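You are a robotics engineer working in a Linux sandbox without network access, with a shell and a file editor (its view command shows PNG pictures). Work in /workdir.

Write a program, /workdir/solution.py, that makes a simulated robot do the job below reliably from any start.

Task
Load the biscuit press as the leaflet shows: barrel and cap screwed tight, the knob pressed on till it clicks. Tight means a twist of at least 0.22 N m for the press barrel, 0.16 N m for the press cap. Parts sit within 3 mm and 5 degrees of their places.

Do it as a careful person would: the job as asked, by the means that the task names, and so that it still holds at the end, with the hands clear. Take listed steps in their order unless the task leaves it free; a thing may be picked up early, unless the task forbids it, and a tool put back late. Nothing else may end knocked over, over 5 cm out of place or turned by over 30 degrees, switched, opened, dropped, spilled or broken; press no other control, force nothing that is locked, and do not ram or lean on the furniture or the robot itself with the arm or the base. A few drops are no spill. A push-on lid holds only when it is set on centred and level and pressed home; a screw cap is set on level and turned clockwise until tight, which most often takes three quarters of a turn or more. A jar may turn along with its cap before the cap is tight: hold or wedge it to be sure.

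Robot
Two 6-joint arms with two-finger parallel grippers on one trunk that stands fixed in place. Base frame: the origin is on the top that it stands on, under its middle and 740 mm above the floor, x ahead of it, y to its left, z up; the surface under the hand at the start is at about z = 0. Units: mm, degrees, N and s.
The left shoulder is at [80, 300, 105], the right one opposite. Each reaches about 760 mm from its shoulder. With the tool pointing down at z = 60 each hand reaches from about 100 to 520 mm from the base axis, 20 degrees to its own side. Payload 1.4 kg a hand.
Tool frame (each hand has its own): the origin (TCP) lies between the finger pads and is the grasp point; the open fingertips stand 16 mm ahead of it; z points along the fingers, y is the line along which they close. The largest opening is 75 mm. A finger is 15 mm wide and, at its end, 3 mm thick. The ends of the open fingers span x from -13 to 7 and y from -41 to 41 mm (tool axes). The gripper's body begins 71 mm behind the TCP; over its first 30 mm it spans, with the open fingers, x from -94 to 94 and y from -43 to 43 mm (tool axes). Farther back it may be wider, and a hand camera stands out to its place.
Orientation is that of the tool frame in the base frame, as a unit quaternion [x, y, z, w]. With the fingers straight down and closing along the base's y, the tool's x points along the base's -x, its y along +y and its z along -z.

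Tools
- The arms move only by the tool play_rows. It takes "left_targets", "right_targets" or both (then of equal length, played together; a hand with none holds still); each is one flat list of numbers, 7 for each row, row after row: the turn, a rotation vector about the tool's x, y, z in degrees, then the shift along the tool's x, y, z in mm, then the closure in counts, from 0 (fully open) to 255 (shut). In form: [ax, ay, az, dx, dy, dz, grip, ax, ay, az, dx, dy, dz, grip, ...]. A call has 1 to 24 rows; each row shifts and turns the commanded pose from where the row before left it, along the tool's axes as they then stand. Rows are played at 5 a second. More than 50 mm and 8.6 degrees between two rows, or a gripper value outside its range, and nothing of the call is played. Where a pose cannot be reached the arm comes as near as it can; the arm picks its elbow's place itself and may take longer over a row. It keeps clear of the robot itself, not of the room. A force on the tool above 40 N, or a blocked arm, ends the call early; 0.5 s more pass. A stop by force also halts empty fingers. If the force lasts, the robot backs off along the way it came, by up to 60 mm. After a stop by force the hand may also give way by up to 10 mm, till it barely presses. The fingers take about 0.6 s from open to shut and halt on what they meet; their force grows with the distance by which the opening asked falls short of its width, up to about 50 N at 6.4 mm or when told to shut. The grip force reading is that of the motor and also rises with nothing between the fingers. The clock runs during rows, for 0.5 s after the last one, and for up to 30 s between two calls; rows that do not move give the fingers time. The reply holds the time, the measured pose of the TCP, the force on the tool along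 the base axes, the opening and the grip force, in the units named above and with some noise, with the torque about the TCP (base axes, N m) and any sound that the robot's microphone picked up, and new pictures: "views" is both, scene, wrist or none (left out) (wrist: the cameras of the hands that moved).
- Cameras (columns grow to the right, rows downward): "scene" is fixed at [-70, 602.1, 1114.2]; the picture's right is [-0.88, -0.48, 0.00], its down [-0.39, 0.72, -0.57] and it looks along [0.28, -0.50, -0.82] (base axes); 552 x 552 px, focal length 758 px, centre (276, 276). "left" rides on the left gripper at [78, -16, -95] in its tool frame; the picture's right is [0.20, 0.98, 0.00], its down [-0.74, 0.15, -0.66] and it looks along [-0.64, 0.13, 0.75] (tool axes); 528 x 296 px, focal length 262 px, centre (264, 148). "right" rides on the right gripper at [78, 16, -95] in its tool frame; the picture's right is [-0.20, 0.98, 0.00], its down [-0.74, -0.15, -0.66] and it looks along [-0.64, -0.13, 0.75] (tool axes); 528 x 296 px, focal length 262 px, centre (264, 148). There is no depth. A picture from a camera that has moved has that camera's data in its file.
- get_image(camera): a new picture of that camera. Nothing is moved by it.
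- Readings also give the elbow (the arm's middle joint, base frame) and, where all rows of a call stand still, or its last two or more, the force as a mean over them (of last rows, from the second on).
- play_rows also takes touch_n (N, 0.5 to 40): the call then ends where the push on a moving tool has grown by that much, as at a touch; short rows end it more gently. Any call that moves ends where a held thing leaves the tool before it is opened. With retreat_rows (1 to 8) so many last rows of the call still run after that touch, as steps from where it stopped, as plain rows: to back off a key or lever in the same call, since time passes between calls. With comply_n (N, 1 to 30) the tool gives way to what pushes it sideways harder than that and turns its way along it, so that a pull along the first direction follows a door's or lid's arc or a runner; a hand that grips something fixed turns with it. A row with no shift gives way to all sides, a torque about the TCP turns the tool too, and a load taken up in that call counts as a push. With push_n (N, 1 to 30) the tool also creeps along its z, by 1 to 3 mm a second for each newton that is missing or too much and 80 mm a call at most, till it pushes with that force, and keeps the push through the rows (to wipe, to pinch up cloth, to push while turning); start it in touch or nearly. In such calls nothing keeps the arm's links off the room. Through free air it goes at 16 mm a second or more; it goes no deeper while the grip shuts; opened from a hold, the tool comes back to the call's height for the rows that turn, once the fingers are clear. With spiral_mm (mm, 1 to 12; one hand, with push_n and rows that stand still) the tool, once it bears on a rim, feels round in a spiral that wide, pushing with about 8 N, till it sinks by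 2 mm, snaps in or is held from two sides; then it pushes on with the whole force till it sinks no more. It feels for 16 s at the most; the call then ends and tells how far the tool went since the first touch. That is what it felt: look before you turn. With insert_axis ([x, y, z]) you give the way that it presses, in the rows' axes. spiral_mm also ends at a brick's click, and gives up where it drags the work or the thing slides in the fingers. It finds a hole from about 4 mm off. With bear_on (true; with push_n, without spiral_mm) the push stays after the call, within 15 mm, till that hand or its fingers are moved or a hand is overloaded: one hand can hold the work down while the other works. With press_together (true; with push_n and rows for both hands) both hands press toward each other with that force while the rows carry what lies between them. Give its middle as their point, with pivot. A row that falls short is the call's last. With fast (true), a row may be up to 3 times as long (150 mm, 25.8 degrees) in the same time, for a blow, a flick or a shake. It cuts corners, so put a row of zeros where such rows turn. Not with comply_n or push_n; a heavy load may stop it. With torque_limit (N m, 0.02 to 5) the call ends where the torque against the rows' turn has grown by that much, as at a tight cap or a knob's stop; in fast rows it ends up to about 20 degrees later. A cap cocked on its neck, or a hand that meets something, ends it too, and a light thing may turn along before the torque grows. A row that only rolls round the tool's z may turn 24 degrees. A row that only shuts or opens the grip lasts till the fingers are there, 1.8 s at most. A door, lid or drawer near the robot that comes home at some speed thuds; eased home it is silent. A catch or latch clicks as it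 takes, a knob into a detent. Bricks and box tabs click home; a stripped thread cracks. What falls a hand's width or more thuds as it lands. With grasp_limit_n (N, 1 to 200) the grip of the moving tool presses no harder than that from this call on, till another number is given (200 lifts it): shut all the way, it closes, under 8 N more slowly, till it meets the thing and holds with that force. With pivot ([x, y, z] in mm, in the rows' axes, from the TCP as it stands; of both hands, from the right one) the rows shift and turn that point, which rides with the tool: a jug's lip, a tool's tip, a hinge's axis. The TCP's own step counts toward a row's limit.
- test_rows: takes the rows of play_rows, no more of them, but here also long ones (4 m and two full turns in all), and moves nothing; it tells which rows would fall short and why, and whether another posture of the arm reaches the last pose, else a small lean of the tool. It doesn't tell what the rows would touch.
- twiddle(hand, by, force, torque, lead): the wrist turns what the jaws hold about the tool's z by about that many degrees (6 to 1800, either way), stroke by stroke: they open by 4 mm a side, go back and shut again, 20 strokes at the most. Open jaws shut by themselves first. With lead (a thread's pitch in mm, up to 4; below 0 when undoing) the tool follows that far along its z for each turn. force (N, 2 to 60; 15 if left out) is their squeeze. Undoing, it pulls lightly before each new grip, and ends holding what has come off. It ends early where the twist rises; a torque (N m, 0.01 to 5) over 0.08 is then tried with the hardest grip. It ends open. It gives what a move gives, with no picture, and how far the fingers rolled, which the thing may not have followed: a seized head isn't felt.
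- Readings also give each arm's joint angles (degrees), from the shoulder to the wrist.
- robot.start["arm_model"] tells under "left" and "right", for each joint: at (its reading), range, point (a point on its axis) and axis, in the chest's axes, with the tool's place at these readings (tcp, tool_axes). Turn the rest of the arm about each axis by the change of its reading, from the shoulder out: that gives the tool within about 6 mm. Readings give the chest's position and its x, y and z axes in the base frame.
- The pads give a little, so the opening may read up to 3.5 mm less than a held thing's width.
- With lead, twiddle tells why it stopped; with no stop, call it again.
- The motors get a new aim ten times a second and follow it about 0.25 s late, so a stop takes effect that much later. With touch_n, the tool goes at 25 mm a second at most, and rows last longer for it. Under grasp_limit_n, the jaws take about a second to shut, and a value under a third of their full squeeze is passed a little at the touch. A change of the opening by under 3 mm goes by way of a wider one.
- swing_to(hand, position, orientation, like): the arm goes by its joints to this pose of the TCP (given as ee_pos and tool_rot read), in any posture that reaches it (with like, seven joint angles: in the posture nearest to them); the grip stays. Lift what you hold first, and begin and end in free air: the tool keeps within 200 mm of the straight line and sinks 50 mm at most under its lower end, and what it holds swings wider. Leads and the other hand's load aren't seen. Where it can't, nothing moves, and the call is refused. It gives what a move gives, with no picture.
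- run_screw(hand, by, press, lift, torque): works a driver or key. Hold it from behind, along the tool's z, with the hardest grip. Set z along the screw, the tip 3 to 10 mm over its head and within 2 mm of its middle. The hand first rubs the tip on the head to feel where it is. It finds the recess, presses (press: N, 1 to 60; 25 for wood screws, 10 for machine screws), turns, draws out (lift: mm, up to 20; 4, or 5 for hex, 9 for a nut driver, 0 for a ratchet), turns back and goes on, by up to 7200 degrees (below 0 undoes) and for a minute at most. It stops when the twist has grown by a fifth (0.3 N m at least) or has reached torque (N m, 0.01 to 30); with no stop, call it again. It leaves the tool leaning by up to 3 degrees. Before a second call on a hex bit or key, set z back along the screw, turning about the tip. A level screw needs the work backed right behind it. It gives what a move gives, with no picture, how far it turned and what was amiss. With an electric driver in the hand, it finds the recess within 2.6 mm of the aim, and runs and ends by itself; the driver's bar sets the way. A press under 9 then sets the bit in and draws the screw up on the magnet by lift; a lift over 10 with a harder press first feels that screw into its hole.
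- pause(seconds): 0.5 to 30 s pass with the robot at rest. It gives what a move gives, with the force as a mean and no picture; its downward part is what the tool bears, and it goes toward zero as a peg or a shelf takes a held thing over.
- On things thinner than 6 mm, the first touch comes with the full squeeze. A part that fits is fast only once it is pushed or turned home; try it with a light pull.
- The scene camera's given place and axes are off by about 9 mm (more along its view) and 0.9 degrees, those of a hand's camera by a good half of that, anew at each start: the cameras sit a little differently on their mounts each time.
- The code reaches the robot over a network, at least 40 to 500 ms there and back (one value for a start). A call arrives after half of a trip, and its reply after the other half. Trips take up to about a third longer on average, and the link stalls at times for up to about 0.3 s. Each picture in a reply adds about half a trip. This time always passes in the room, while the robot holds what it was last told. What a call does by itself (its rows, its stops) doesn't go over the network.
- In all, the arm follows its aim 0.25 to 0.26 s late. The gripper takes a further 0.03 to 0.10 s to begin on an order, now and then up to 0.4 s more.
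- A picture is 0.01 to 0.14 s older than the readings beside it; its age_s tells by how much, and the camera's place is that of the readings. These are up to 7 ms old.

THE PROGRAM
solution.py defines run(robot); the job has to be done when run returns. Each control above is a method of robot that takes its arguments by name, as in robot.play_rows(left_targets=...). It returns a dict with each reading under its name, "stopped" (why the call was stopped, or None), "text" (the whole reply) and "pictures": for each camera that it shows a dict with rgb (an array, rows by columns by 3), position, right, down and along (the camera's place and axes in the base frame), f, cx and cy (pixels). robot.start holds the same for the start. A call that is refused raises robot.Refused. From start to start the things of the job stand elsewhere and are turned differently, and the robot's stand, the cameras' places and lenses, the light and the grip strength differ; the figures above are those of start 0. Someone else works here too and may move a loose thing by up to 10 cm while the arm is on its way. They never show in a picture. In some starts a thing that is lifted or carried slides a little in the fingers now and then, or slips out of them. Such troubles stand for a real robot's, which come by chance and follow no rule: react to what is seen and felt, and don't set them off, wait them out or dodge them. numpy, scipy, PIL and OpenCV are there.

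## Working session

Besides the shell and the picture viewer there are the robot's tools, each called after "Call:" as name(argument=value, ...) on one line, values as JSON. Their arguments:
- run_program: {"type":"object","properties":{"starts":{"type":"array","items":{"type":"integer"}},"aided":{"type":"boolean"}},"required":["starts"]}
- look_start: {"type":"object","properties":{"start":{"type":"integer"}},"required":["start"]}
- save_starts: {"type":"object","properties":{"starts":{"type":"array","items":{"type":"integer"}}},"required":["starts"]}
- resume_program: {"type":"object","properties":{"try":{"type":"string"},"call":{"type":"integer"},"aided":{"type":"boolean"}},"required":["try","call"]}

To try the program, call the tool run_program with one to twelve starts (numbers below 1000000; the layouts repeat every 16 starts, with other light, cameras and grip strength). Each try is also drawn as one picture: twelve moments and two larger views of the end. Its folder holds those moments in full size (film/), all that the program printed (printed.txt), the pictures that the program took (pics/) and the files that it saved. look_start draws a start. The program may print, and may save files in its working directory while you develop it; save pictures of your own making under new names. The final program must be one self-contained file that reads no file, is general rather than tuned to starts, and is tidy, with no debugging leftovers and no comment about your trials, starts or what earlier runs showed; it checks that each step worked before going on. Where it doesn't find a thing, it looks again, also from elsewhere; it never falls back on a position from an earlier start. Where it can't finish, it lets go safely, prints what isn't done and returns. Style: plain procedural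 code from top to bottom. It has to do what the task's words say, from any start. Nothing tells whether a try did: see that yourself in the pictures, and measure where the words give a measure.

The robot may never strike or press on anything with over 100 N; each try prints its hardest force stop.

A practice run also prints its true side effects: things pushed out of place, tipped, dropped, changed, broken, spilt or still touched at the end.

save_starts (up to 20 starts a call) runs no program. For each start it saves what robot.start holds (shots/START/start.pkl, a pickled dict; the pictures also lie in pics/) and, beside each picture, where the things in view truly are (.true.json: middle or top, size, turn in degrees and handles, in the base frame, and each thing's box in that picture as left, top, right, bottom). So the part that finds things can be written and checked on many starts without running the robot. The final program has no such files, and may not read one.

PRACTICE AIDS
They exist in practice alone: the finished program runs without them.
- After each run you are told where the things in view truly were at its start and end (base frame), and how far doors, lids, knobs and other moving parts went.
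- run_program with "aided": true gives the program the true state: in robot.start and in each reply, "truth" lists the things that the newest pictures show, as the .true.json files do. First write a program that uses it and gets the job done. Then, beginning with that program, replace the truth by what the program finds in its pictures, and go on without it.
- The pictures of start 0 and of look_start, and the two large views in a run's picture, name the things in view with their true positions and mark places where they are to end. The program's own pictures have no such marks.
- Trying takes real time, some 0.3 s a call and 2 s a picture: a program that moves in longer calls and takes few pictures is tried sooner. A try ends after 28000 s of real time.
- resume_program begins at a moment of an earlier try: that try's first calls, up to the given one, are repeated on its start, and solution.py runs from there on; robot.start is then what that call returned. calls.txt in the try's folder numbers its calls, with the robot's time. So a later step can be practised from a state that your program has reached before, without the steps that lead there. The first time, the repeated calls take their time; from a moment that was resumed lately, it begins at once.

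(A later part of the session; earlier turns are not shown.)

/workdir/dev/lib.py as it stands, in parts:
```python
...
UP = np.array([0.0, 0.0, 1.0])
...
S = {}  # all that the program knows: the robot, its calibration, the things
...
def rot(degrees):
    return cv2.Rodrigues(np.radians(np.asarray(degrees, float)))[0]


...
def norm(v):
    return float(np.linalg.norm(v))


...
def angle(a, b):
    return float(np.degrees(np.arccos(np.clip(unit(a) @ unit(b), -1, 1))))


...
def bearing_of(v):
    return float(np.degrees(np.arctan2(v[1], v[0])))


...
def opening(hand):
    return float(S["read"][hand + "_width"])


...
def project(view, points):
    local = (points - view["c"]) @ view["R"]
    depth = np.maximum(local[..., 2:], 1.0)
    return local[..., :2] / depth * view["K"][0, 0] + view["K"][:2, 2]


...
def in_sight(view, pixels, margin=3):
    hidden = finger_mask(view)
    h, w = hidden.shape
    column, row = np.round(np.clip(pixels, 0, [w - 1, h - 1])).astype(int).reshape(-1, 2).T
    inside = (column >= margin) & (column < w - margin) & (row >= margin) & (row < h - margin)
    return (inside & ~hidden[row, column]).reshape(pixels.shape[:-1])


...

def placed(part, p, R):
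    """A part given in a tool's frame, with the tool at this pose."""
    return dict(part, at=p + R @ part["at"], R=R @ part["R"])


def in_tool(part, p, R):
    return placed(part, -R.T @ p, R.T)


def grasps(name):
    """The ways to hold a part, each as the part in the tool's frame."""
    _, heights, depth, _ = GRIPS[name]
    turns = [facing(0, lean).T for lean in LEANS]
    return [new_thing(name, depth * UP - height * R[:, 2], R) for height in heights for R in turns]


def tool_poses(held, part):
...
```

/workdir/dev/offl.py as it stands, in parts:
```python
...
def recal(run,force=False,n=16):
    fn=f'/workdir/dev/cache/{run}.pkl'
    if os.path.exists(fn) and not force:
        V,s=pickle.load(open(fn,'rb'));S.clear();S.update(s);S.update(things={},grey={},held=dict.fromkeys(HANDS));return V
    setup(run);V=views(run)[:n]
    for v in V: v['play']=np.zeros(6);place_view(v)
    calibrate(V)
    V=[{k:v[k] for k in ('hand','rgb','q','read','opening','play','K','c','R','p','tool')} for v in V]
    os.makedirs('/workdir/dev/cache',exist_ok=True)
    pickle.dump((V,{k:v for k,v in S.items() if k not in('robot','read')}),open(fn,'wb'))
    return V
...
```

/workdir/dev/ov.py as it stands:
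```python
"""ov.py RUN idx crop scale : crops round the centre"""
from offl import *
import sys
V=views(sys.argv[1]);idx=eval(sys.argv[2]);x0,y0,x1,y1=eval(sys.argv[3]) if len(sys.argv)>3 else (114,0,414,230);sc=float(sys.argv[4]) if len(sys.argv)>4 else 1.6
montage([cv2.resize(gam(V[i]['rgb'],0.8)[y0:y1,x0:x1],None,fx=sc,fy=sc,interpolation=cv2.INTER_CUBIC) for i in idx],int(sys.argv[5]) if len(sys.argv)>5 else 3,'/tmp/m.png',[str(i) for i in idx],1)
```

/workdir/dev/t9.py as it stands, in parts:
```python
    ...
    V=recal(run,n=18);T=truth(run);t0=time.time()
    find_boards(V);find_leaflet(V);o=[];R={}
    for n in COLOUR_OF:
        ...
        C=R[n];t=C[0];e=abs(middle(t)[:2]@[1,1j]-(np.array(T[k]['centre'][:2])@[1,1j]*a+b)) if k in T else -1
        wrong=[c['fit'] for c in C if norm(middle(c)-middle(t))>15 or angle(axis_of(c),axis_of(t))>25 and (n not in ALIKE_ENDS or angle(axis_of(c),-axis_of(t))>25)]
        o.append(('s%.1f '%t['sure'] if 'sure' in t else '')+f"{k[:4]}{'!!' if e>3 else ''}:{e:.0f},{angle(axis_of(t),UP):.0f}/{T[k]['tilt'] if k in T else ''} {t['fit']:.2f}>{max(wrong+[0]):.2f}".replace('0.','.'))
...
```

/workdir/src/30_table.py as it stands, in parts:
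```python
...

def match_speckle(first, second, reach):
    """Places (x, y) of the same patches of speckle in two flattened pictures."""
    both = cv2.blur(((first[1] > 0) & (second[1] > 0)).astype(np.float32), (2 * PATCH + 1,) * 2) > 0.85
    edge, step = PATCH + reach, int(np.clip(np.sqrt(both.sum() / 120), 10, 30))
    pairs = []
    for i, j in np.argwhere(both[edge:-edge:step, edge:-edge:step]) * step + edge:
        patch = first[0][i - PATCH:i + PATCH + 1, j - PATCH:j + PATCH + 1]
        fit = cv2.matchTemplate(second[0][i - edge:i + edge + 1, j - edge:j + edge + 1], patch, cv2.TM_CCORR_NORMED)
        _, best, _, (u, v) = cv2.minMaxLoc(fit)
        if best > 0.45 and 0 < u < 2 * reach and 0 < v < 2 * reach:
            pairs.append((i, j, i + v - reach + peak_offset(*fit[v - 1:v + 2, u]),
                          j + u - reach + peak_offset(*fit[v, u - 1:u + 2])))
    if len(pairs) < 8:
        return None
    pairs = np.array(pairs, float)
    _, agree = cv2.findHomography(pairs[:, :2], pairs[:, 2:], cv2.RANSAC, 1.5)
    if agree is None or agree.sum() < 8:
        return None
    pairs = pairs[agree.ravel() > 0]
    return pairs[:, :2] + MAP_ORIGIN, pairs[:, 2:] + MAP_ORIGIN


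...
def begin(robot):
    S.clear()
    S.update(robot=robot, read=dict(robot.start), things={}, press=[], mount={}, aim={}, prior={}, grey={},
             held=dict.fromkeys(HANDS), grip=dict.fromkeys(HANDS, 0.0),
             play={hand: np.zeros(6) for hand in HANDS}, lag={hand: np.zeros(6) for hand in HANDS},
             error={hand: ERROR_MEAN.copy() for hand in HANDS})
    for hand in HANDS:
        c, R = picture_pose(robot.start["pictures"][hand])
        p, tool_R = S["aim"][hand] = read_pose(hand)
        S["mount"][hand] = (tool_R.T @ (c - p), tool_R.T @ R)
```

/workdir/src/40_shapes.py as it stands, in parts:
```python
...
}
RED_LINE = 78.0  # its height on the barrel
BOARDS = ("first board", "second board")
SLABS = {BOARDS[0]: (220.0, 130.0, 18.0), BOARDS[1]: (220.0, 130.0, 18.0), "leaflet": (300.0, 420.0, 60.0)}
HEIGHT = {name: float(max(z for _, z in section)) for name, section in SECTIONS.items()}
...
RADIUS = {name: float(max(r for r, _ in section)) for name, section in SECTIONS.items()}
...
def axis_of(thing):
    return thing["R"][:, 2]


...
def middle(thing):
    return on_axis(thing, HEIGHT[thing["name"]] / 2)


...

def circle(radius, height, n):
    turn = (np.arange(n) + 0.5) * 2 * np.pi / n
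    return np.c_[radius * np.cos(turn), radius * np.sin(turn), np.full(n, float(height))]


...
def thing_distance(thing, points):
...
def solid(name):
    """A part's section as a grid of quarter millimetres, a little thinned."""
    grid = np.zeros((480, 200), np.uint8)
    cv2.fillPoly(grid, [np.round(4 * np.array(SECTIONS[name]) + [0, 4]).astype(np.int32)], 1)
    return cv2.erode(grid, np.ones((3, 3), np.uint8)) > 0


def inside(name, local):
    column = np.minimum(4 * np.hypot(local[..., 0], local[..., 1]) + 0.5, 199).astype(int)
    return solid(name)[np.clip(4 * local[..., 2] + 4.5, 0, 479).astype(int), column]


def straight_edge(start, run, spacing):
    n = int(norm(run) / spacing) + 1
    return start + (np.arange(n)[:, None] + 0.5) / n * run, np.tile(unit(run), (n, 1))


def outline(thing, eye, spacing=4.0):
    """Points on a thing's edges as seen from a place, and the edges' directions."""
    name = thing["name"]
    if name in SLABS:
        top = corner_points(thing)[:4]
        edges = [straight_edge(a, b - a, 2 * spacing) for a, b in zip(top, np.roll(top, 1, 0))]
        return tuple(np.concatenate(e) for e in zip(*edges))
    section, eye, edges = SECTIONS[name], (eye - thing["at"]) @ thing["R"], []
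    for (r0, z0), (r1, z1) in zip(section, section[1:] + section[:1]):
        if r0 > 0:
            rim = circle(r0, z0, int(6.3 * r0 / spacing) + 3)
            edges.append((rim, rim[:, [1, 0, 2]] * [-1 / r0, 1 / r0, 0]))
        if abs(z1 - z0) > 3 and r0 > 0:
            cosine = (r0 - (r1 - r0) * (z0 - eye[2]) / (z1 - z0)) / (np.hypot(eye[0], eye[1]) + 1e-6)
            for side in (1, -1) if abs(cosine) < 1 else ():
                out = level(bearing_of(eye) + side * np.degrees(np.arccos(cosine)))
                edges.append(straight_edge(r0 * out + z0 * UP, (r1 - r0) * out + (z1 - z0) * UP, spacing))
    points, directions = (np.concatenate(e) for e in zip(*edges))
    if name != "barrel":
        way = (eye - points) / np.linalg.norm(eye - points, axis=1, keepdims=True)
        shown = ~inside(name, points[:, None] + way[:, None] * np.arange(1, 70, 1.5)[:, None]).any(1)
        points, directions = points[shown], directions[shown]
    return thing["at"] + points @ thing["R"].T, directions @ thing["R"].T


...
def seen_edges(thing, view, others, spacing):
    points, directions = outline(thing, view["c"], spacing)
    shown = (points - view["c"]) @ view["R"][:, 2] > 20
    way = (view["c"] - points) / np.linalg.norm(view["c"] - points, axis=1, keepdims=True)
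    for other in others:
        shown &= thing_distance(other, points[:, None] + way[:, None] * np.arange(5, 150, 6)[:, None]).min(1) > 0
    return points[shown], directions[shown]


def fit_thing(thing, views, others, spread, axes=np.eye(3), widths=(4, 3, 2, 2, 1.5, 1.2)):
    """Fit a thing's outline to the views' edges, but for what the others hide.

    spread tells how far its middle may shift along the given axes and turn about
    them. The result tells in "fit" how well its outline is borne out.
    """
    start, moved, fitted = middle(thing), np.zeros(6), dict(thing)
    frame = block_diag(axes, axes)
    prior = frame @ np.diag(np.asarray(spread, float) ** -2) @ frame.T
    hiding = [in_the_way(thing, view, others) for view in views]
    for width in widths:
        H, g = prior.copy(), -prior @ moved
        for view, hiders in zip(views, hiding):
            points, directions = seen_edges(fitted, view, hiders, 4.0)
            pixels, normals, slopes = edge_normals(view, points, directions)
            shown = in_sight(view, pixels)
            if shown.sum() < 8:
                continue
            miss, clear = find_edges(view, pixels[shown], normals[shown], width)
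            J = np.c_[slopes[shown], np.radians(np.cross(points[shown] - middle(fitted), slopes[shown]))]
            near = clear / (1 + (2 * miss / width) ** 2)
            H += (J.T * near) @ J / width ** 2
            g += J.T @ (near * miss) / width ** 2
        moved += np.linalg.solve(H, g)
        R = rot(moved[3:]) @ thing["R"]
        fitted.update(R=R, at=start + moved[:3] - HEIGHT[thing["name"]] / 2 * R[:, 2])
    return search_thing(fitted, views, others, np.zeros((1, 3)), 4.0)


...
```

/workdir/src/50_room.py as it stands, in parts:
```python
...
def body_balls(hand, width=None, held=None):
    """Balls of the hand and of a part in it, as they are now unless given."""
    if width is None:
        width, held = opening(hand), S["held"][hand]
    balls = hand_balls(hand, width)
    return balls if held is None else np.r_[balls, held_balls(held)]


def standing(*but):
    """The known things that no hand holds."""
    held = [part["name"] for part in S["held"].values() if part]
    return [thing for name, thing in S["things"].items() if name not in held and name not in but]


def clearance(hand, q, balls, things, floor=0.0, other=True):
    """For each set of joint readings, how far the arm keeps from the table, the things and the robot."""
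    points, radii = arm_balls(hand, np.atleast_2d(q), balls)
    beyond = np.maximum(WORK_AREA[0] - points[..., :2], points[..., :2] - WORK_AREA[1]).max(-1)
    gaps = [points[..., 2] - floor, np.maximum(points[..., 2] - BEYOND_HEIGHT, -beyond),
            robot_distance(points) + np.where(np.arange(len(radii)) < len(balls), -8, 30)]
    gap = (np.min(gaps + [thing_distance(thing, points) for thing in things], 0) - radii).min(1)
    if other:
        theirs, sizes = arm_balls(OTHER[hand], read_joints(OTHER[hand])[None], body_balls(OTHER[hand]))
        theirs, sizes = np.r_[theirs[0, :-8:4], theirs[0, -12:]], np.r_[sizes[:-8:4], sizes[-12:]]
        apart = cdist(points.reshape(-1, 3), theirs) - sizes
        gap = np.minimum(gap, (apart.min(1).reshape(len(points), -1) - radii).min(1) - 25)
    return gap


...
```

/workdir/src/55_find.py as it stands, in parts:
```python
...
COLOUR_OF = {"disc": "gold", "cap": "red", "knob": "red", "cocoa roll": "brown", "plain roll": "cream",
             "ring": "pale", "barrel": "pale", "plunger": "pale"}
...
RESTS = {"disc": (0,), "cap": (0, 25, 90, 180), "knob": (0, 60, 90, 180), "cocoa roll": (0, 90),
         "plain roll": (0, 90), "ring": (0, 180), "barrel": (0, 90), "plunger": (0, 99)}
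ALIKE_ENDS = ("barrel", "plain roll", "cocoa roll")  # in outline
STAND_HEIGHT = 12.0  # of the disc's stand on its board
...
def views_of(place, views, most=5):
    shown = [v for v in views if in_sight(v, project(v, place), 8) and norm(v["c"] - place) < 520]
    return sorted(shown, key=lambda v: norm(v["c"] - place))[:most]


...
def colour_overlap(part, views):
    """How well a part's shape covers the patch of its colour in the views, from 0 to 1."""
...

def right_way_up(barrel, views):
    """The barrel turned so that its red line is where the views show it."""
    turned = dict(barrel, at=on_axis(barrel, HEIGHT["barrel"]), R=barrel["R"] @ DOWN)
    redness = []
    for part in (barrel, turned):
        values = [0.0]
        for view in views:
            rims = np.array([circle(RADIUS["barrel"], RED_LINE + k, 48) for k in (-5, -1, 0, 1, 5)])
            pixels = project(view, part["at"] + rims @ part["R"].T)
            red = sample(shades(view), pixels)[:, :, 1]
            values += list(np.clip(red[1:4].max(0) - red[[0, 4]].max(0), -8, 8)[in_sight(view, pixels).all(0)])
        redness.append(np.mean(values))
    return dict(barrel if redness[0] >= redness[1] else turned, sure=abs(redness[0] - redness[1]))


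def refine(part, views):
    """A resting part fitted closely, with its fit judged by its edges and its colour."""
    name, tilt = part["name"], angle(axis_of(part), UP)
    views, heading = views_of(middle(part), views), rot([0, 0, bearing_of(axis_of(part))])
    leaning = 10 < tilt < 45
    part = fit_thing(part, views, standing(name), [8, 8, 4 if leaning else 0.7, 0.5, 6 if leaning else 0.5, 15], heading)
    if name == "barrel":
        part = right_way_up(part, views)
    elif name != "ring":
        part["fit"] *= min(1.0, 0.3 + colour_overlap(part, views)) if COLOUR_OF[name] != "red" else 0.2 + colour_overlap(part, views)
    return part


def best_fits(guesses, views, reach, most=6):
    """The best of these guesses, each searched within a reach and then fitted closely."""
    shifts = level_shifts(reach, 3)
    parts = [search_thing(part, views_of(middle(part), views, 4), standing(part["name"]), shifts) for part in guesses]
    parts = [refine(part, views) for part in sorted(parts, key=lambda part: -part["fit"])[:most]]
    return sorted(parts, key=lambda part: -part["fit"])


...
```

```bash
cd /workdir; cut -c1-300 runs/018*/dev.txt | sed -e 's/  */ /g' -e 's/ p \[.* F / F /' | grep -v -e ' err \[' -e 'take view' -e 'lifted' -e 'backed' -e 'place cost' -e 'settled' -e 'release view' -e 'after view'
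```

```text
[3] 0.4726581275174306 [154.84 -75.13 0. ]
[6] inspect view 1 loc 125 plain roll [221.18 5.23 0.76] ax [-0. 0. 1.] fit 0.49 d [-0.28 0.78 0. ]
[6] plan left 1.3009747071432598 [154.84 -75.13 119. ]
[14] closed F [0.2 0.4 0.7] Tz 0.01 w 40.9 g 11.5 
[14] held plain roll [ 8.01 0.01 30.23] ax [-0.35 -0. -0.94] fit 0.25
[16] lift view 5 plain roll [ 8.14 -0.07 30.37] ax [-0.36 0. -0.93] fit 0.38
[18] hover view 6 loc 121 plain roll [ 7.42 -0.22 31.08] ax [-0.35 0. -0.94] fit 0.34
[18] press ring 0.07>0.09 [ 0.21 -0.69] disc 0.00>0.00 [0. 0.] barrel 0.33>0.35 [ 0.22 -0.48] barrel 0.33>0.35 [ 0.22 -0.48]
[20] hover view 7 loc 118 plain roll [ 7.49 -0.31 30.94] ax [-0.35 0. -0.94] fit 0.34
[20] press ring 0.07>0.08 [-0.09 -0.52] disc 0.07>0.07 [0. 0.] barrel 0.33>0.34 [ 0.17 -0.37] barrel 0.33>0.34 [ 0.17 -0.37]
[24] entry view 8 plain roll [154.64 -75.23 130.05] ax [-0. -0.01 1. ] fit 0.36 goal [154.84 -75.13 119. ]
[25] low 8 foot [ 0.03 0.22 128.29] F [ 1.2 -3.2 0.7] Tz 0.02 w 40.9 g 11.9 
[26] low 3 foot [ -0.76 0.8 121.84] F [-0.3 -1. -0.5] Tz -0.02 w 40.9 g 11.6 
[27] low 0 foot [ 0.47 1.1 118.65] F [ 0.5 -1.7 0.8] Tz -0.01 w 40.9 g 11.5 
[28] opened F [-0.5 -1.6 0.6] Tz -0.01 w 63.7 g 0.0 heard: thud
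[35] check views [11, 12] 0.42527006994655153 [154.86 -76.72 0. ]
[35] seated plain roll [154.63 -75.39 18.15] ax [0.01 0.01 1. ] fit 0.39 d [-0.23 1.33 0.15]
[37] inspect view 13 loc 136 cocoa roll [280.81 208.54 0.14] ax [0. 0.01 1. ] fit 0.38 d [-0.06 -0.08 0.2 ]
[37] plan left 1.703651264515087 [154.86 -76.72 119. ]
[46] closed F [1. 0.1 0.6] Tz 0.02 w 40.9 g 14.9 
[46] held cocoa roll [ 7.3 0.06 28.91] ax [-0.34 -0. -0.94] fit 0.35
[48] lift view 17 cocoa roll [ 7.38 0.08 29.16] ax [-0.35 -0. -0.94] fit 0.40
[50] hover view 18 loc 112 cocoa roll [ 6.87 0.18 29.56] ax [-0.34 -0. -0.94] fit 0.41
[50] press disc 0.00>0.00 [0. 0.] barrel 0.30>0.33 [0.3 0.69] plain roll 0.21>0.22 [-0.06 0.59] barrel 0.30>0.33 [0.3 0.69]
[52] hover view 19 loc 120 cocoa roll [ 6.83 0.21 29.65] ax [-0.34 -0. -0.94] fit 0.43
[52] press disc -0.00>-0.00 [0. 0.] barrel 0.28>0.31 [0.18 0.76] plain roll 0.17>0.17 [-0.03 0.66] barrel 0.28>0.31 [0.18 0.76]
[55] entry view 20 cocoa roll [154.93 -76.83 130.99] ax [-0. -0. 1.] fit 0.42 goal [154.86 -76.72 119. ]
[56] low 8 foot [ -0.69 -0.02 127.8 ] F [ 0.6 -2. 0.7] Tz -0.01 w 40.9 g 14.3 
[57] low 3 foot [ 0.79 -0.15 121.91] F [ 0.1 -1.2 0.4] Tz 0.0 w 40.9 g 14.7 
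[58] low 0 foot [ -1.01 0.16 118.62] F [ 0.8 -0.6 0.1] Tz -0.03 w 40.9 g 14.5 
[59] opened F [ 0.4 -0.7 0.3] Tz -0.01 w 64.0 g 0.1 
[66] check views [23, 24] 0.4226613154414289 [154.5 -76.41 0. ]
[66] seated cocoa roll [154.99 -75.63 47.52] ax [ 0. -0. 1.] fit 0.29 d [ 0.49 0.78 -0.48]
[66] SAVED rolls
[70] inspect view 25 loc 122 plunger [ 371.15 -333.07 0.38] ax [-0. 0. 1.] fit 0.40 d [-0.22 0. -0.01]
[70] plan right 2.0529502321056996 [154.5 -76.41 78. ]
[78] closed F [-0.2 1.5 0.7] Tz 0.01 w 10.9 g 26.6 
[78] held plunger [37.15 0.09 74.43] ax [-0.48 -0. -0.88] fit 0.37
[80] lift view 29 plunger [37.15 0.58 72.98] ax [-0.48 -0.01 -0.87] fit 0.41
[82] hover view 30 loc 123 plunger [37.6 0.49 71.88] ax [-0.49 -0.01 -0.87] fit 0.38
[82] press barrel 0.08>0.09 [ 0.01 -0.05] plain roll 0.00>0.00 [0. 0.] cocoa roll 0.00>0.00 [0. 0.] barrel 0.08>0.09 [ 0.01 -0.05]
[84] hover view 31 loc 121 plunger [37.64 0.4 71.86] ax [-0.5 -0. -0.87] fit 0.36
[84] press barrel 0.21>0.21 [-0.21 -0.64] plain roll 0.00>0.00 [0. 0.] cocoa roll 0.00>0.00 [0. 0.] barrel 0.21>0.21 [-0.21 -0.64]
[87] entry view 32 plunger [155.32 -78.22 131.39] ax [0. 0. 1.] fit 0.36 goal [154.5 -76.41 78. ]
[88] low 49 foot [ 0.74 -1.01 126.78] F [-0.7 1.4 1. ] Tz -0.02 w 10.9 g 26.0 
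[89] low 44 foot [ -0.19 -0.96 120.37] F [-0.6 -0.1 0.2] Tz 0.01 w 10.9 g 25.8 
[90] low 39 foot [ -0.87 0.1 116.17] F [-0.2 0.1 0.4] Tz 0.0 w 10.9 g 25.6 
[91] low 34 foot [ -0.94 -0.14 111.15] F [0.4 0.8 0.2] Tz -0.03 w 10.9 g 26.1 
[92] low 29 foot [ -1.38 0.39 106.35] F [0.2 0.4 0.9] Tz 0.01 w 10.9 g 26.0 
[93] low 24 foot [ -1.12 0.57 101.55] F [0.1 1.6 0.4] Tz 0.02 w 10.9 g 25.7 
[94] low 19 foot [-0.37 0.11 96.55] F [0.6 0.6 0.9] Tz -0.03 w 10.9 g 25.9 
[95] low 14 foot [-0.54 -0.07 90.74] F [-1.1 0.9 -1.4] Tz 0.02 w 10.9 g 26.2 
[96] low 9 foot [-0.37 -0.02 85.94] F [-0.4 0.8 -0.2] Tz -0.02 w 10.9 g 25.7 
[97] low 4 foot [-0.98 0.5 80.43] F [ 0.1 -0.5 1.8] Tz -0.01 w 10.9 g 26.5 
[98] low -1 foot [-0.92 0.61 80.2 ] F [-0.2 -0.4 3.4] Tz 0.01 w 10.9 g 25.3 
[99] low -5 foot [-0.96 1.01 79.97] F [ 0. -2.3 5.2] Tz 0.01 w 10.9 g 25.9 
[100] opened F [0. 1.3 0.4] Tz -0.02 w 34.0 g 0.0 
[107] check views [35, 36] 0.39582928541486884 [154.46 -76.07 0. ]
[107] seated plunger [154.96 -74.72 78.37] ax [ 0. -0.01 1. ] fit 0.27 d [0.5 1.35 0.37]
[107] SAVED plunger
[110] inspect view 37 loc 126 cap [371.15 -22.93 -0.43] ax [ 0. -0. 1.] fit 0.67 d [ 0.54 0.02 -1.16]
[110] plan left 4.569289602696007 [154.46 -76.07 116. ]
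[119] closed F [-0.4 0.7 1. ] Tz 0.0 w 59.1 g 28.5 
[119] held cap [ 3.77 -0.01 19.36] ax [-0.34 0. -0.94] fit 0.55
[121] lift view 41 cap [ 3.79 0.18 18.9 ] ax [-0.34 -0. -0.94] fit 0.42
[123] hover view 42 loc 107 cap [ 3. 0.25 20.2 ] ax [-0.35 -0. -0.94] fit 0.43
[123] press plain roll 0.00>0.00 [0. 0.] cocoa roll -0.04>-0.04 [-0.1 0.07] plunger 0.25>0.25 [ 0.06 -0.6 ] barrel 0.31>0.31 [0.02 0.28]
[125] hover view 43 loc 112 cap [ 2.79 0.35 20.48] ax [-0.34 -0. -0.94] fit 0.43
[125] press plain roll 0.00>0.00 [0. 0.] cocoa roll -0.03>-0.03 [ 0.03 -0.05] plunger 0.21>0.21 [ 0.12 -0.49] barrel 0.31>0.33 [0.01 0.44]
[128] entry view 44 cap [155.63 -75.61 186.18] ax [-0. -0. 1.] fit 0.42 goal [155.06 -75.36 116. ]
[129] low 66 foot [ 0.26 0.67 181.12] F [ 0.5 -1.4 1.3] Tz -0.01 w 59.1 g 28.2 
[130] low 61 foot [ 0.31 0.99 176.75] F [ 0.8 -3.6 2. ] Tz 0.04 w 59.1 g 28.4 
[131] low 56 foot [ -0.24 0.39 171. ] F [-0.1 -0.4 0.1] Tz -0.01 w 59.1 g 28.3 
[132] low 51 foot [ -0.26 -0.42 166.39] F [ 0.4 -1.5 -0.1] Tz 0.02 w 59.1 g 28.7 
[133] low 46 foot [ -0.6 -0.89 161.45] F [-0.3 -1.3 0.7] Tz 0.0 w 59.1 g 29.0 
[134] low 41 foot [ -1.2 -0.72 156.53] F [-0.5 -0.5 -0.6] Tz -0.01 w 59.1 g 28.8 
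[135] low 36 foot [ -0.94 0.06 150.47] F [1. 0. 0.7] Tz 0.03 w 59.1 g 28.5 
[136] low 31 foot [ -1.33 -0.4 146.23] F [-0.4 -1.2 0.8] Tz -0.03 w 59.1 g 28.7 
[137] low 26 foot [ -1.17 -0.16 142.41] F [ 0.7 -2.1 0.6] Tz -0.02 w 59.1 g 28.6 
[138] low 21 foot [ -0.27 -0.34 136.63] F [-0.2 -0.7 0.1] Tz 0.02 w 59.1 g 28.8 
[139] low 16 foot [ -0.08 -0.64 132.02] F [-0.3 -2.6 1.1] Tz 0.0 w 59.1 g 28.6 
[140] low 11 foot [ -0.58 -0.86 126.9 ] F [ 1. -3.1 0.8] Tz -0.02 w 59.1 g 28.8 
[141] low 6 foot [ -0.63 -0.76 124.78] F [ 0.2 -0.8 1.2] Tz 0.01 w 59.1 g 28.4 
[142] low 1 foot [ -0.23 -0.69 124.27] F [ 0.2 -1.1 3.4] Tz -0.01 w 59.1 g 28.8 
```

```bash
cd /workdir/dev; python3 ov.py 018_start33 "[7,11,12,24,31,35,36,42,44]" "(104,0,424,296)" 1.45
```

```text
(no output)
```

View /tmp/m.png

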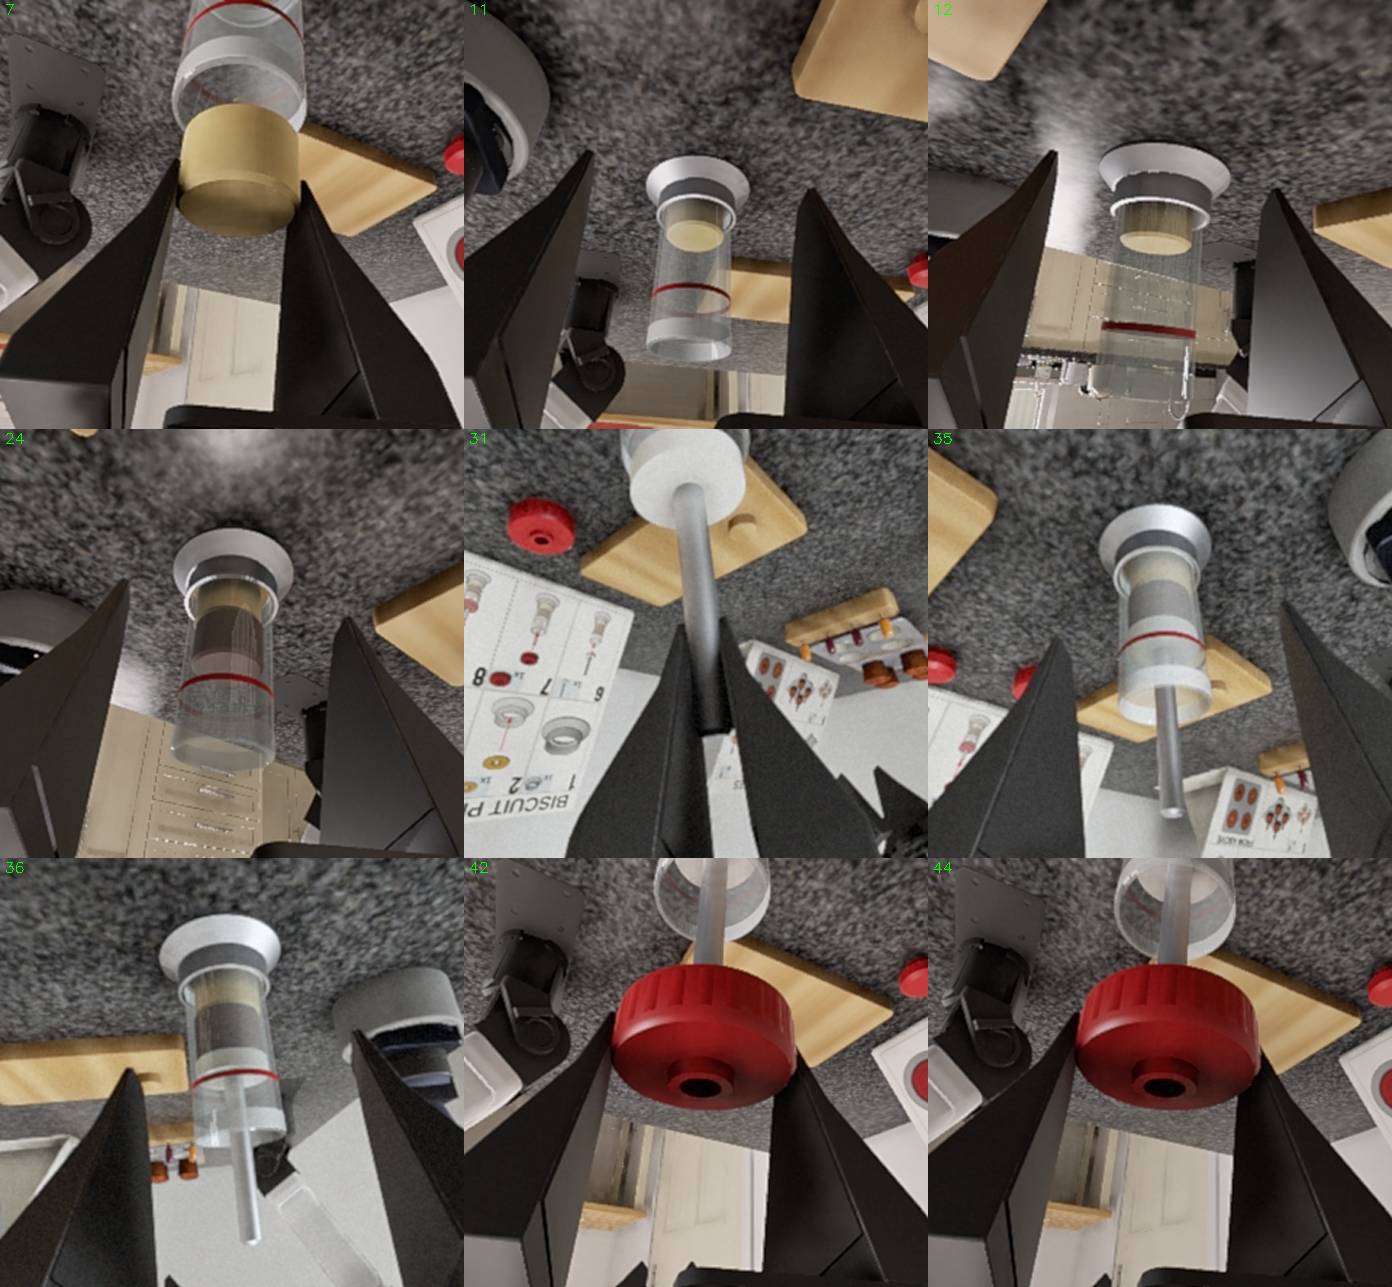

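```bash
cd /workdir; cp -r src /tmp/src_bak1; python3 - <<'E'
s=open('src/40_shapes.py').read()
s=s.replace('RED_LINE = 78.0  # its height on the barrel','RED_LINE = (76.5, 79.5)  # the heights of its edges on the barrel')
s=s.replace('''def circle(radius''','''def placed(part, p, R):
    """A part given in a frame, with that frame at this pose."""
    return dict(part, at=p + R @ part["at"], R=R @ part["R"])


def in_frame(part, p, R):
    return placed(part, -R.T @ p, R.T)


def members(thing):
    """A thing and, for the ring, all that is built on it."""
    riders = S["press"].values() if thing["name"] == "ring" else ()
    return [thing] + [placed(part, thing["at"], thing["R"]) for part in riders]


def circle(radius''')
a=s.index('def inside(');b=s.index('def straight_edge')
s=s[:a]+'''def hidden_by(thing, points, eye, reach):
    """Which of these points a thing hides from the eye, if it lies within reach of them."""
    way = (eye - points) / np.linalg.norm(eye - points, axis=1, keepdims=True)
    if thing["name"] in SLABS:
        return thing_distance(thing, points[:, None] + way[:, None] * np.arange(5, reach, 6)[:, None]).min(1) < 0
    if thing["name"] == "barrel":
        return np.zeros(len(points), bool)
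    points, way = (points - thing["at"]) @ thing["R"], way @ thing["R"]
    nearest = np.maximum(((HEIGHT[thing["name"]] / 2 * UP - points) * way).sum(1) - 56, 1)
    local = points[:, None] + way[:, None] * (nearest[:, None] + np.arange(0, 100, 1.8))[:, :, None]
    column = np.minimum(4 * np.hypot(local[..., 0], local[..., 1]) + 0.5, 199).astype(int)
    return solid(thing["name"])[np.clip(4 * local[..., 2] + 4.5, 0, 479).astype(int), column].any(1)


'''.replace(', reach):','):').replace(', if it lies within reach of them','').replace('np.arange(5, reach, 6)','np.arange(5, 150, 6)')+s[b:]
a=s.index('    points, directions = (np.concatenate(e) for e in zip(*edges))\n    if name != "barrel"');b=s.index('def fit_thing(')
s=s[:a]+'''    for height in RED_LINE if name == "barrel" else ():
        rim = circle(RADIUS[name], height, int(200 / spacing))
        rim = rim[rim[:, :2] @ eye[:2] > RADIUS[name] ** 2]
        edges.append((rim, rim[:, [1, 0, 2]] * [-1 / RADIUS[name], 1 / RADIUS[name], 0]))
    points, directions = (np.concatenate(e) for e in zip(*edges))
    return thing["at"] + points @ thing["R"].T, directions @ thing["R"].T


def in_the_way(thing, view, others):
    """Those of the others that come near the line from the camera to a thing."""
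    line = middle(thing) + np.linspace(0, 1, 30)[:, None] * (view["c"] - middle(thing))
    size = max(HEIGHT[thing["name"]] / 2, RADIUS.get(thing["name"], 150)) + 60 * (len(members(thing)) > 2)
    return [other for other in others + view.get("held", [])
            if other["name"] != thing["name"] and thing_distance(other, line).min() < size]


def seen_edges(thing, view, others, spacing):
    """The points of a thing's outline that neither it nor the others hide, and their directions."""
    edges = [outline(part, view["c"], spacing) for part in members(thing)
             if part is thing or part["name"] in ("barrel", "cap")]
    points, directions = (np.concatenate(e) for e in zip(*edges))
    shown = ((points - view["c"]) @ view["R"][:, 2] > 20) & in_sight(view, project(view, points), -40)
    for other in others + members(thing) * (thing["name"] not in SLABS):
        shown[shown] = ~hidden_by(other, points[shown], view["c"])
    return points[shown], directions[shown]


'''+s[b:]
s=s.replace(" & in_sight(view, project(view, points), -40)","").replace("shown = ((points - view[\"c\"]) @ view[\"R\"][:, 2] > 20)","shown = (points - view[\"c\"]) @ view[\"R\"][:, 2] > 20")
open('src/40_shapes.py','w').write(s)

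s=open('src/50_room.py').read()
a=s.index('def standing(');b=s.index('def clearance(')
s=s[:a]+'''def standing(*but):
    """The known things that no hand holds."""
    but += tuple(part["name"] for part in S["held"].values() if part)
    return [part for name, thing in S["things"].items() if name not in but
            for part in members(thing) if part["name"] not in but]


'''+s[b:]
s=s.replace('width, held = opening(hand), S["held"][hand]','width, held = max(opening(hand), 75 * (1 - S["grip"][hand] / 255)), S["held"][hand]')
open('src/50_room.py','w').write(s)

s=open('src/30_table.py').read()
s=s.replace('press=[]','press={}')
open('src/30_table.py','w').write(s)

s=open('src/55_find.py').read()
s=s.replace('"barrel": (0, 90), "plunger"','"barrel": (0, 90, 180), "plunger"')
s=s.replace('ALIKE_ENDS = ("barrel", "plain roll", "cocoa roll")  # in outline','ROLLS = ("plain roll", "cocoa roll")').replace('ALIKE_ENDS','ROLLS')
a=s.index('def right_way_up');b=s.index('def best_fits')
s=s[:a]+'''def refine(part, views):
    """A resting part fitted closely, with its fit judged by its edges and its colour."""
    name, tilt = part["name"], angle(axis_of(part), UP)
    views, heading = views_of(middle(part), views), rot([0, 0, bearing_of(axis_of(part))])
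    leaning = 10 < tilt < 45
    spread = [8, 8, 4 if leaning else 0.3, 0.2, 6 if leaning else 0.2, 15 if 10 < tilt < 170 else 0.1]
    part = fit_thing(part, views, standing(name), spread, heading)
    if COLOUR_OF[name] == "red":
        part["fit"] *= 0.2 + colour_overlap(part, views)
    elif name not in ("ring", "barrel"):
        part["fit"] *= min(1.0, 0.3 + colour_overlap(part, views))
    return part


'''+s[b:]
open('src/55_find.py','w').write(s)
E
cd dev; python3 build.py lib; sed -i "s/S.update(things={},grey={},/S.update(things={},press={},lag={h:np.zeros(6) for h in HANDS},grey={},/" offl.py; sed -i "s/ALIKE_ENDS/ROLLS/; s/    find_boards(V);find_leaflet(V);o=\[\];R={}/    S['press']={};find_boards(V);find_leaflet(V);o=[];R={}/" t9.py
export OMP_NUM_THREADS=1; (python3 t9.py 0 > /tmp/t9_0.txt 2>&1 &) ; python3 t9.py 1 > /tmp/t9_1.txt 2>&1; sleep 45; cat /tmp/t9_0.txt /tmp/t9_1.txt | sed -e 's/disc.*knob/knob/'
```

```text
start32 3 knob:0,0/0 .66>.50 coco:0,0/0 .53>.21 plai:0,0/0 .73>.28 ring:0,0/0 .67>.40 barr:1,0/0 .47>.45 plun:1,0/0 .53>.14 34s
start34 3 knob:0,0/0 .68>.47 coco:0,0/0 .54>.19 plai:1,90/90 .58>.44 ring:1,0/0 .63>.34 barr:0,0/0 .42>.18 plun:0,0/0 .54>.07 26s
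start36 3 knob:0,0/0 .66>.38 coco:0,0/0 .59>.25 plai:0,90/90 .44>.28 ring:0,0/0 .65>.30 barr:0,0/0 .45>.42 plun:0,0/0 .57>.13 28s
start38 3 knob:0,180/180 .59>.58 coco:1,0/0 .57>.20 plai:0,0/0 .72>.28 ring:0,0/0 .65>.23 barr:0,0/0 .52>.49 plun:0,0/0 .62>.09 26s
start40 3 knob:2,0/61 .63>.60 coco:1,0/0 .63>.27 plai:0,0/0 .52>.16 ring:1,0/0 .65>.30 barr:1,90/90 .33>.27 plun:1,0/0 .51>.21 26s
start42 3 knob:1,0/0 .63>.61 coco:0,0/0 .58>.21 plai:0,0/0 .67>.31 ring:1,0/0 .64>.39 barr:1,90/90 .46>.37 plun:0,0/0 .59>.25 29s
start47 3 knob:0,180/180 .70>.62 coco:0,0/0 .65>.24 plai:0,0/0 .72>.31 ring:0,0/0 .63>.28 barr:0,0/0 .37>.26 plun:0,0/0 .59>.08 23s
start33 3 knob:0,0/0 .53>.41 coco:0,0/0 .59>.22 plai:0,0/0 .72>.33 ring:0,0/0 .61>.40 barr:0,0/0 .46>.43 plun:0,0/0 .59>.18 36s
start35 3 knob:0,0/0 .69>.54 coco:1,0/0 .62>.23 plai:0,0/0 .69>.25 ring:1,0/0 .62>.42 barr:0,0/0 .41>.36 plun:0,0/0 .52>.14 31s
start37 3 knob:1,0/0 .65>.44 coco:1,90/90 .44>.27 plai:0,0/0 .57>.27 ring:0,0/0 .65>.52 barr:0,0/0 .38>.23 plun:0,0/0 .53>.13 34s
start39 3 knob:0,0/0 .68>.57 coco:0,0/0 .59>.29 plai:0,90/90 .49>.28 ring:0,0/0 .64>.23 barr:0,90/90 .46>.38 plun:0,0/0 .57>.27 32s
start41 3 knob!!:3,60/58 .46>.45 coco:1,0/0 .61>.29 plai:1,0/0 .64>.29 ring:1,0/0 .68>.42 barr:0,0/0 .47>.44 plun:0,0/0 .59>.16 31s
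start46 3 knob:0,180/180 .61>.59 coco:0,0/0 .61>.20 plai!!:187,90/0 .15>.09 ring:0,0/0 .66>.27 barr:1,0/0 .56>.23 plun:0,0/0 .52>.14 29s
```

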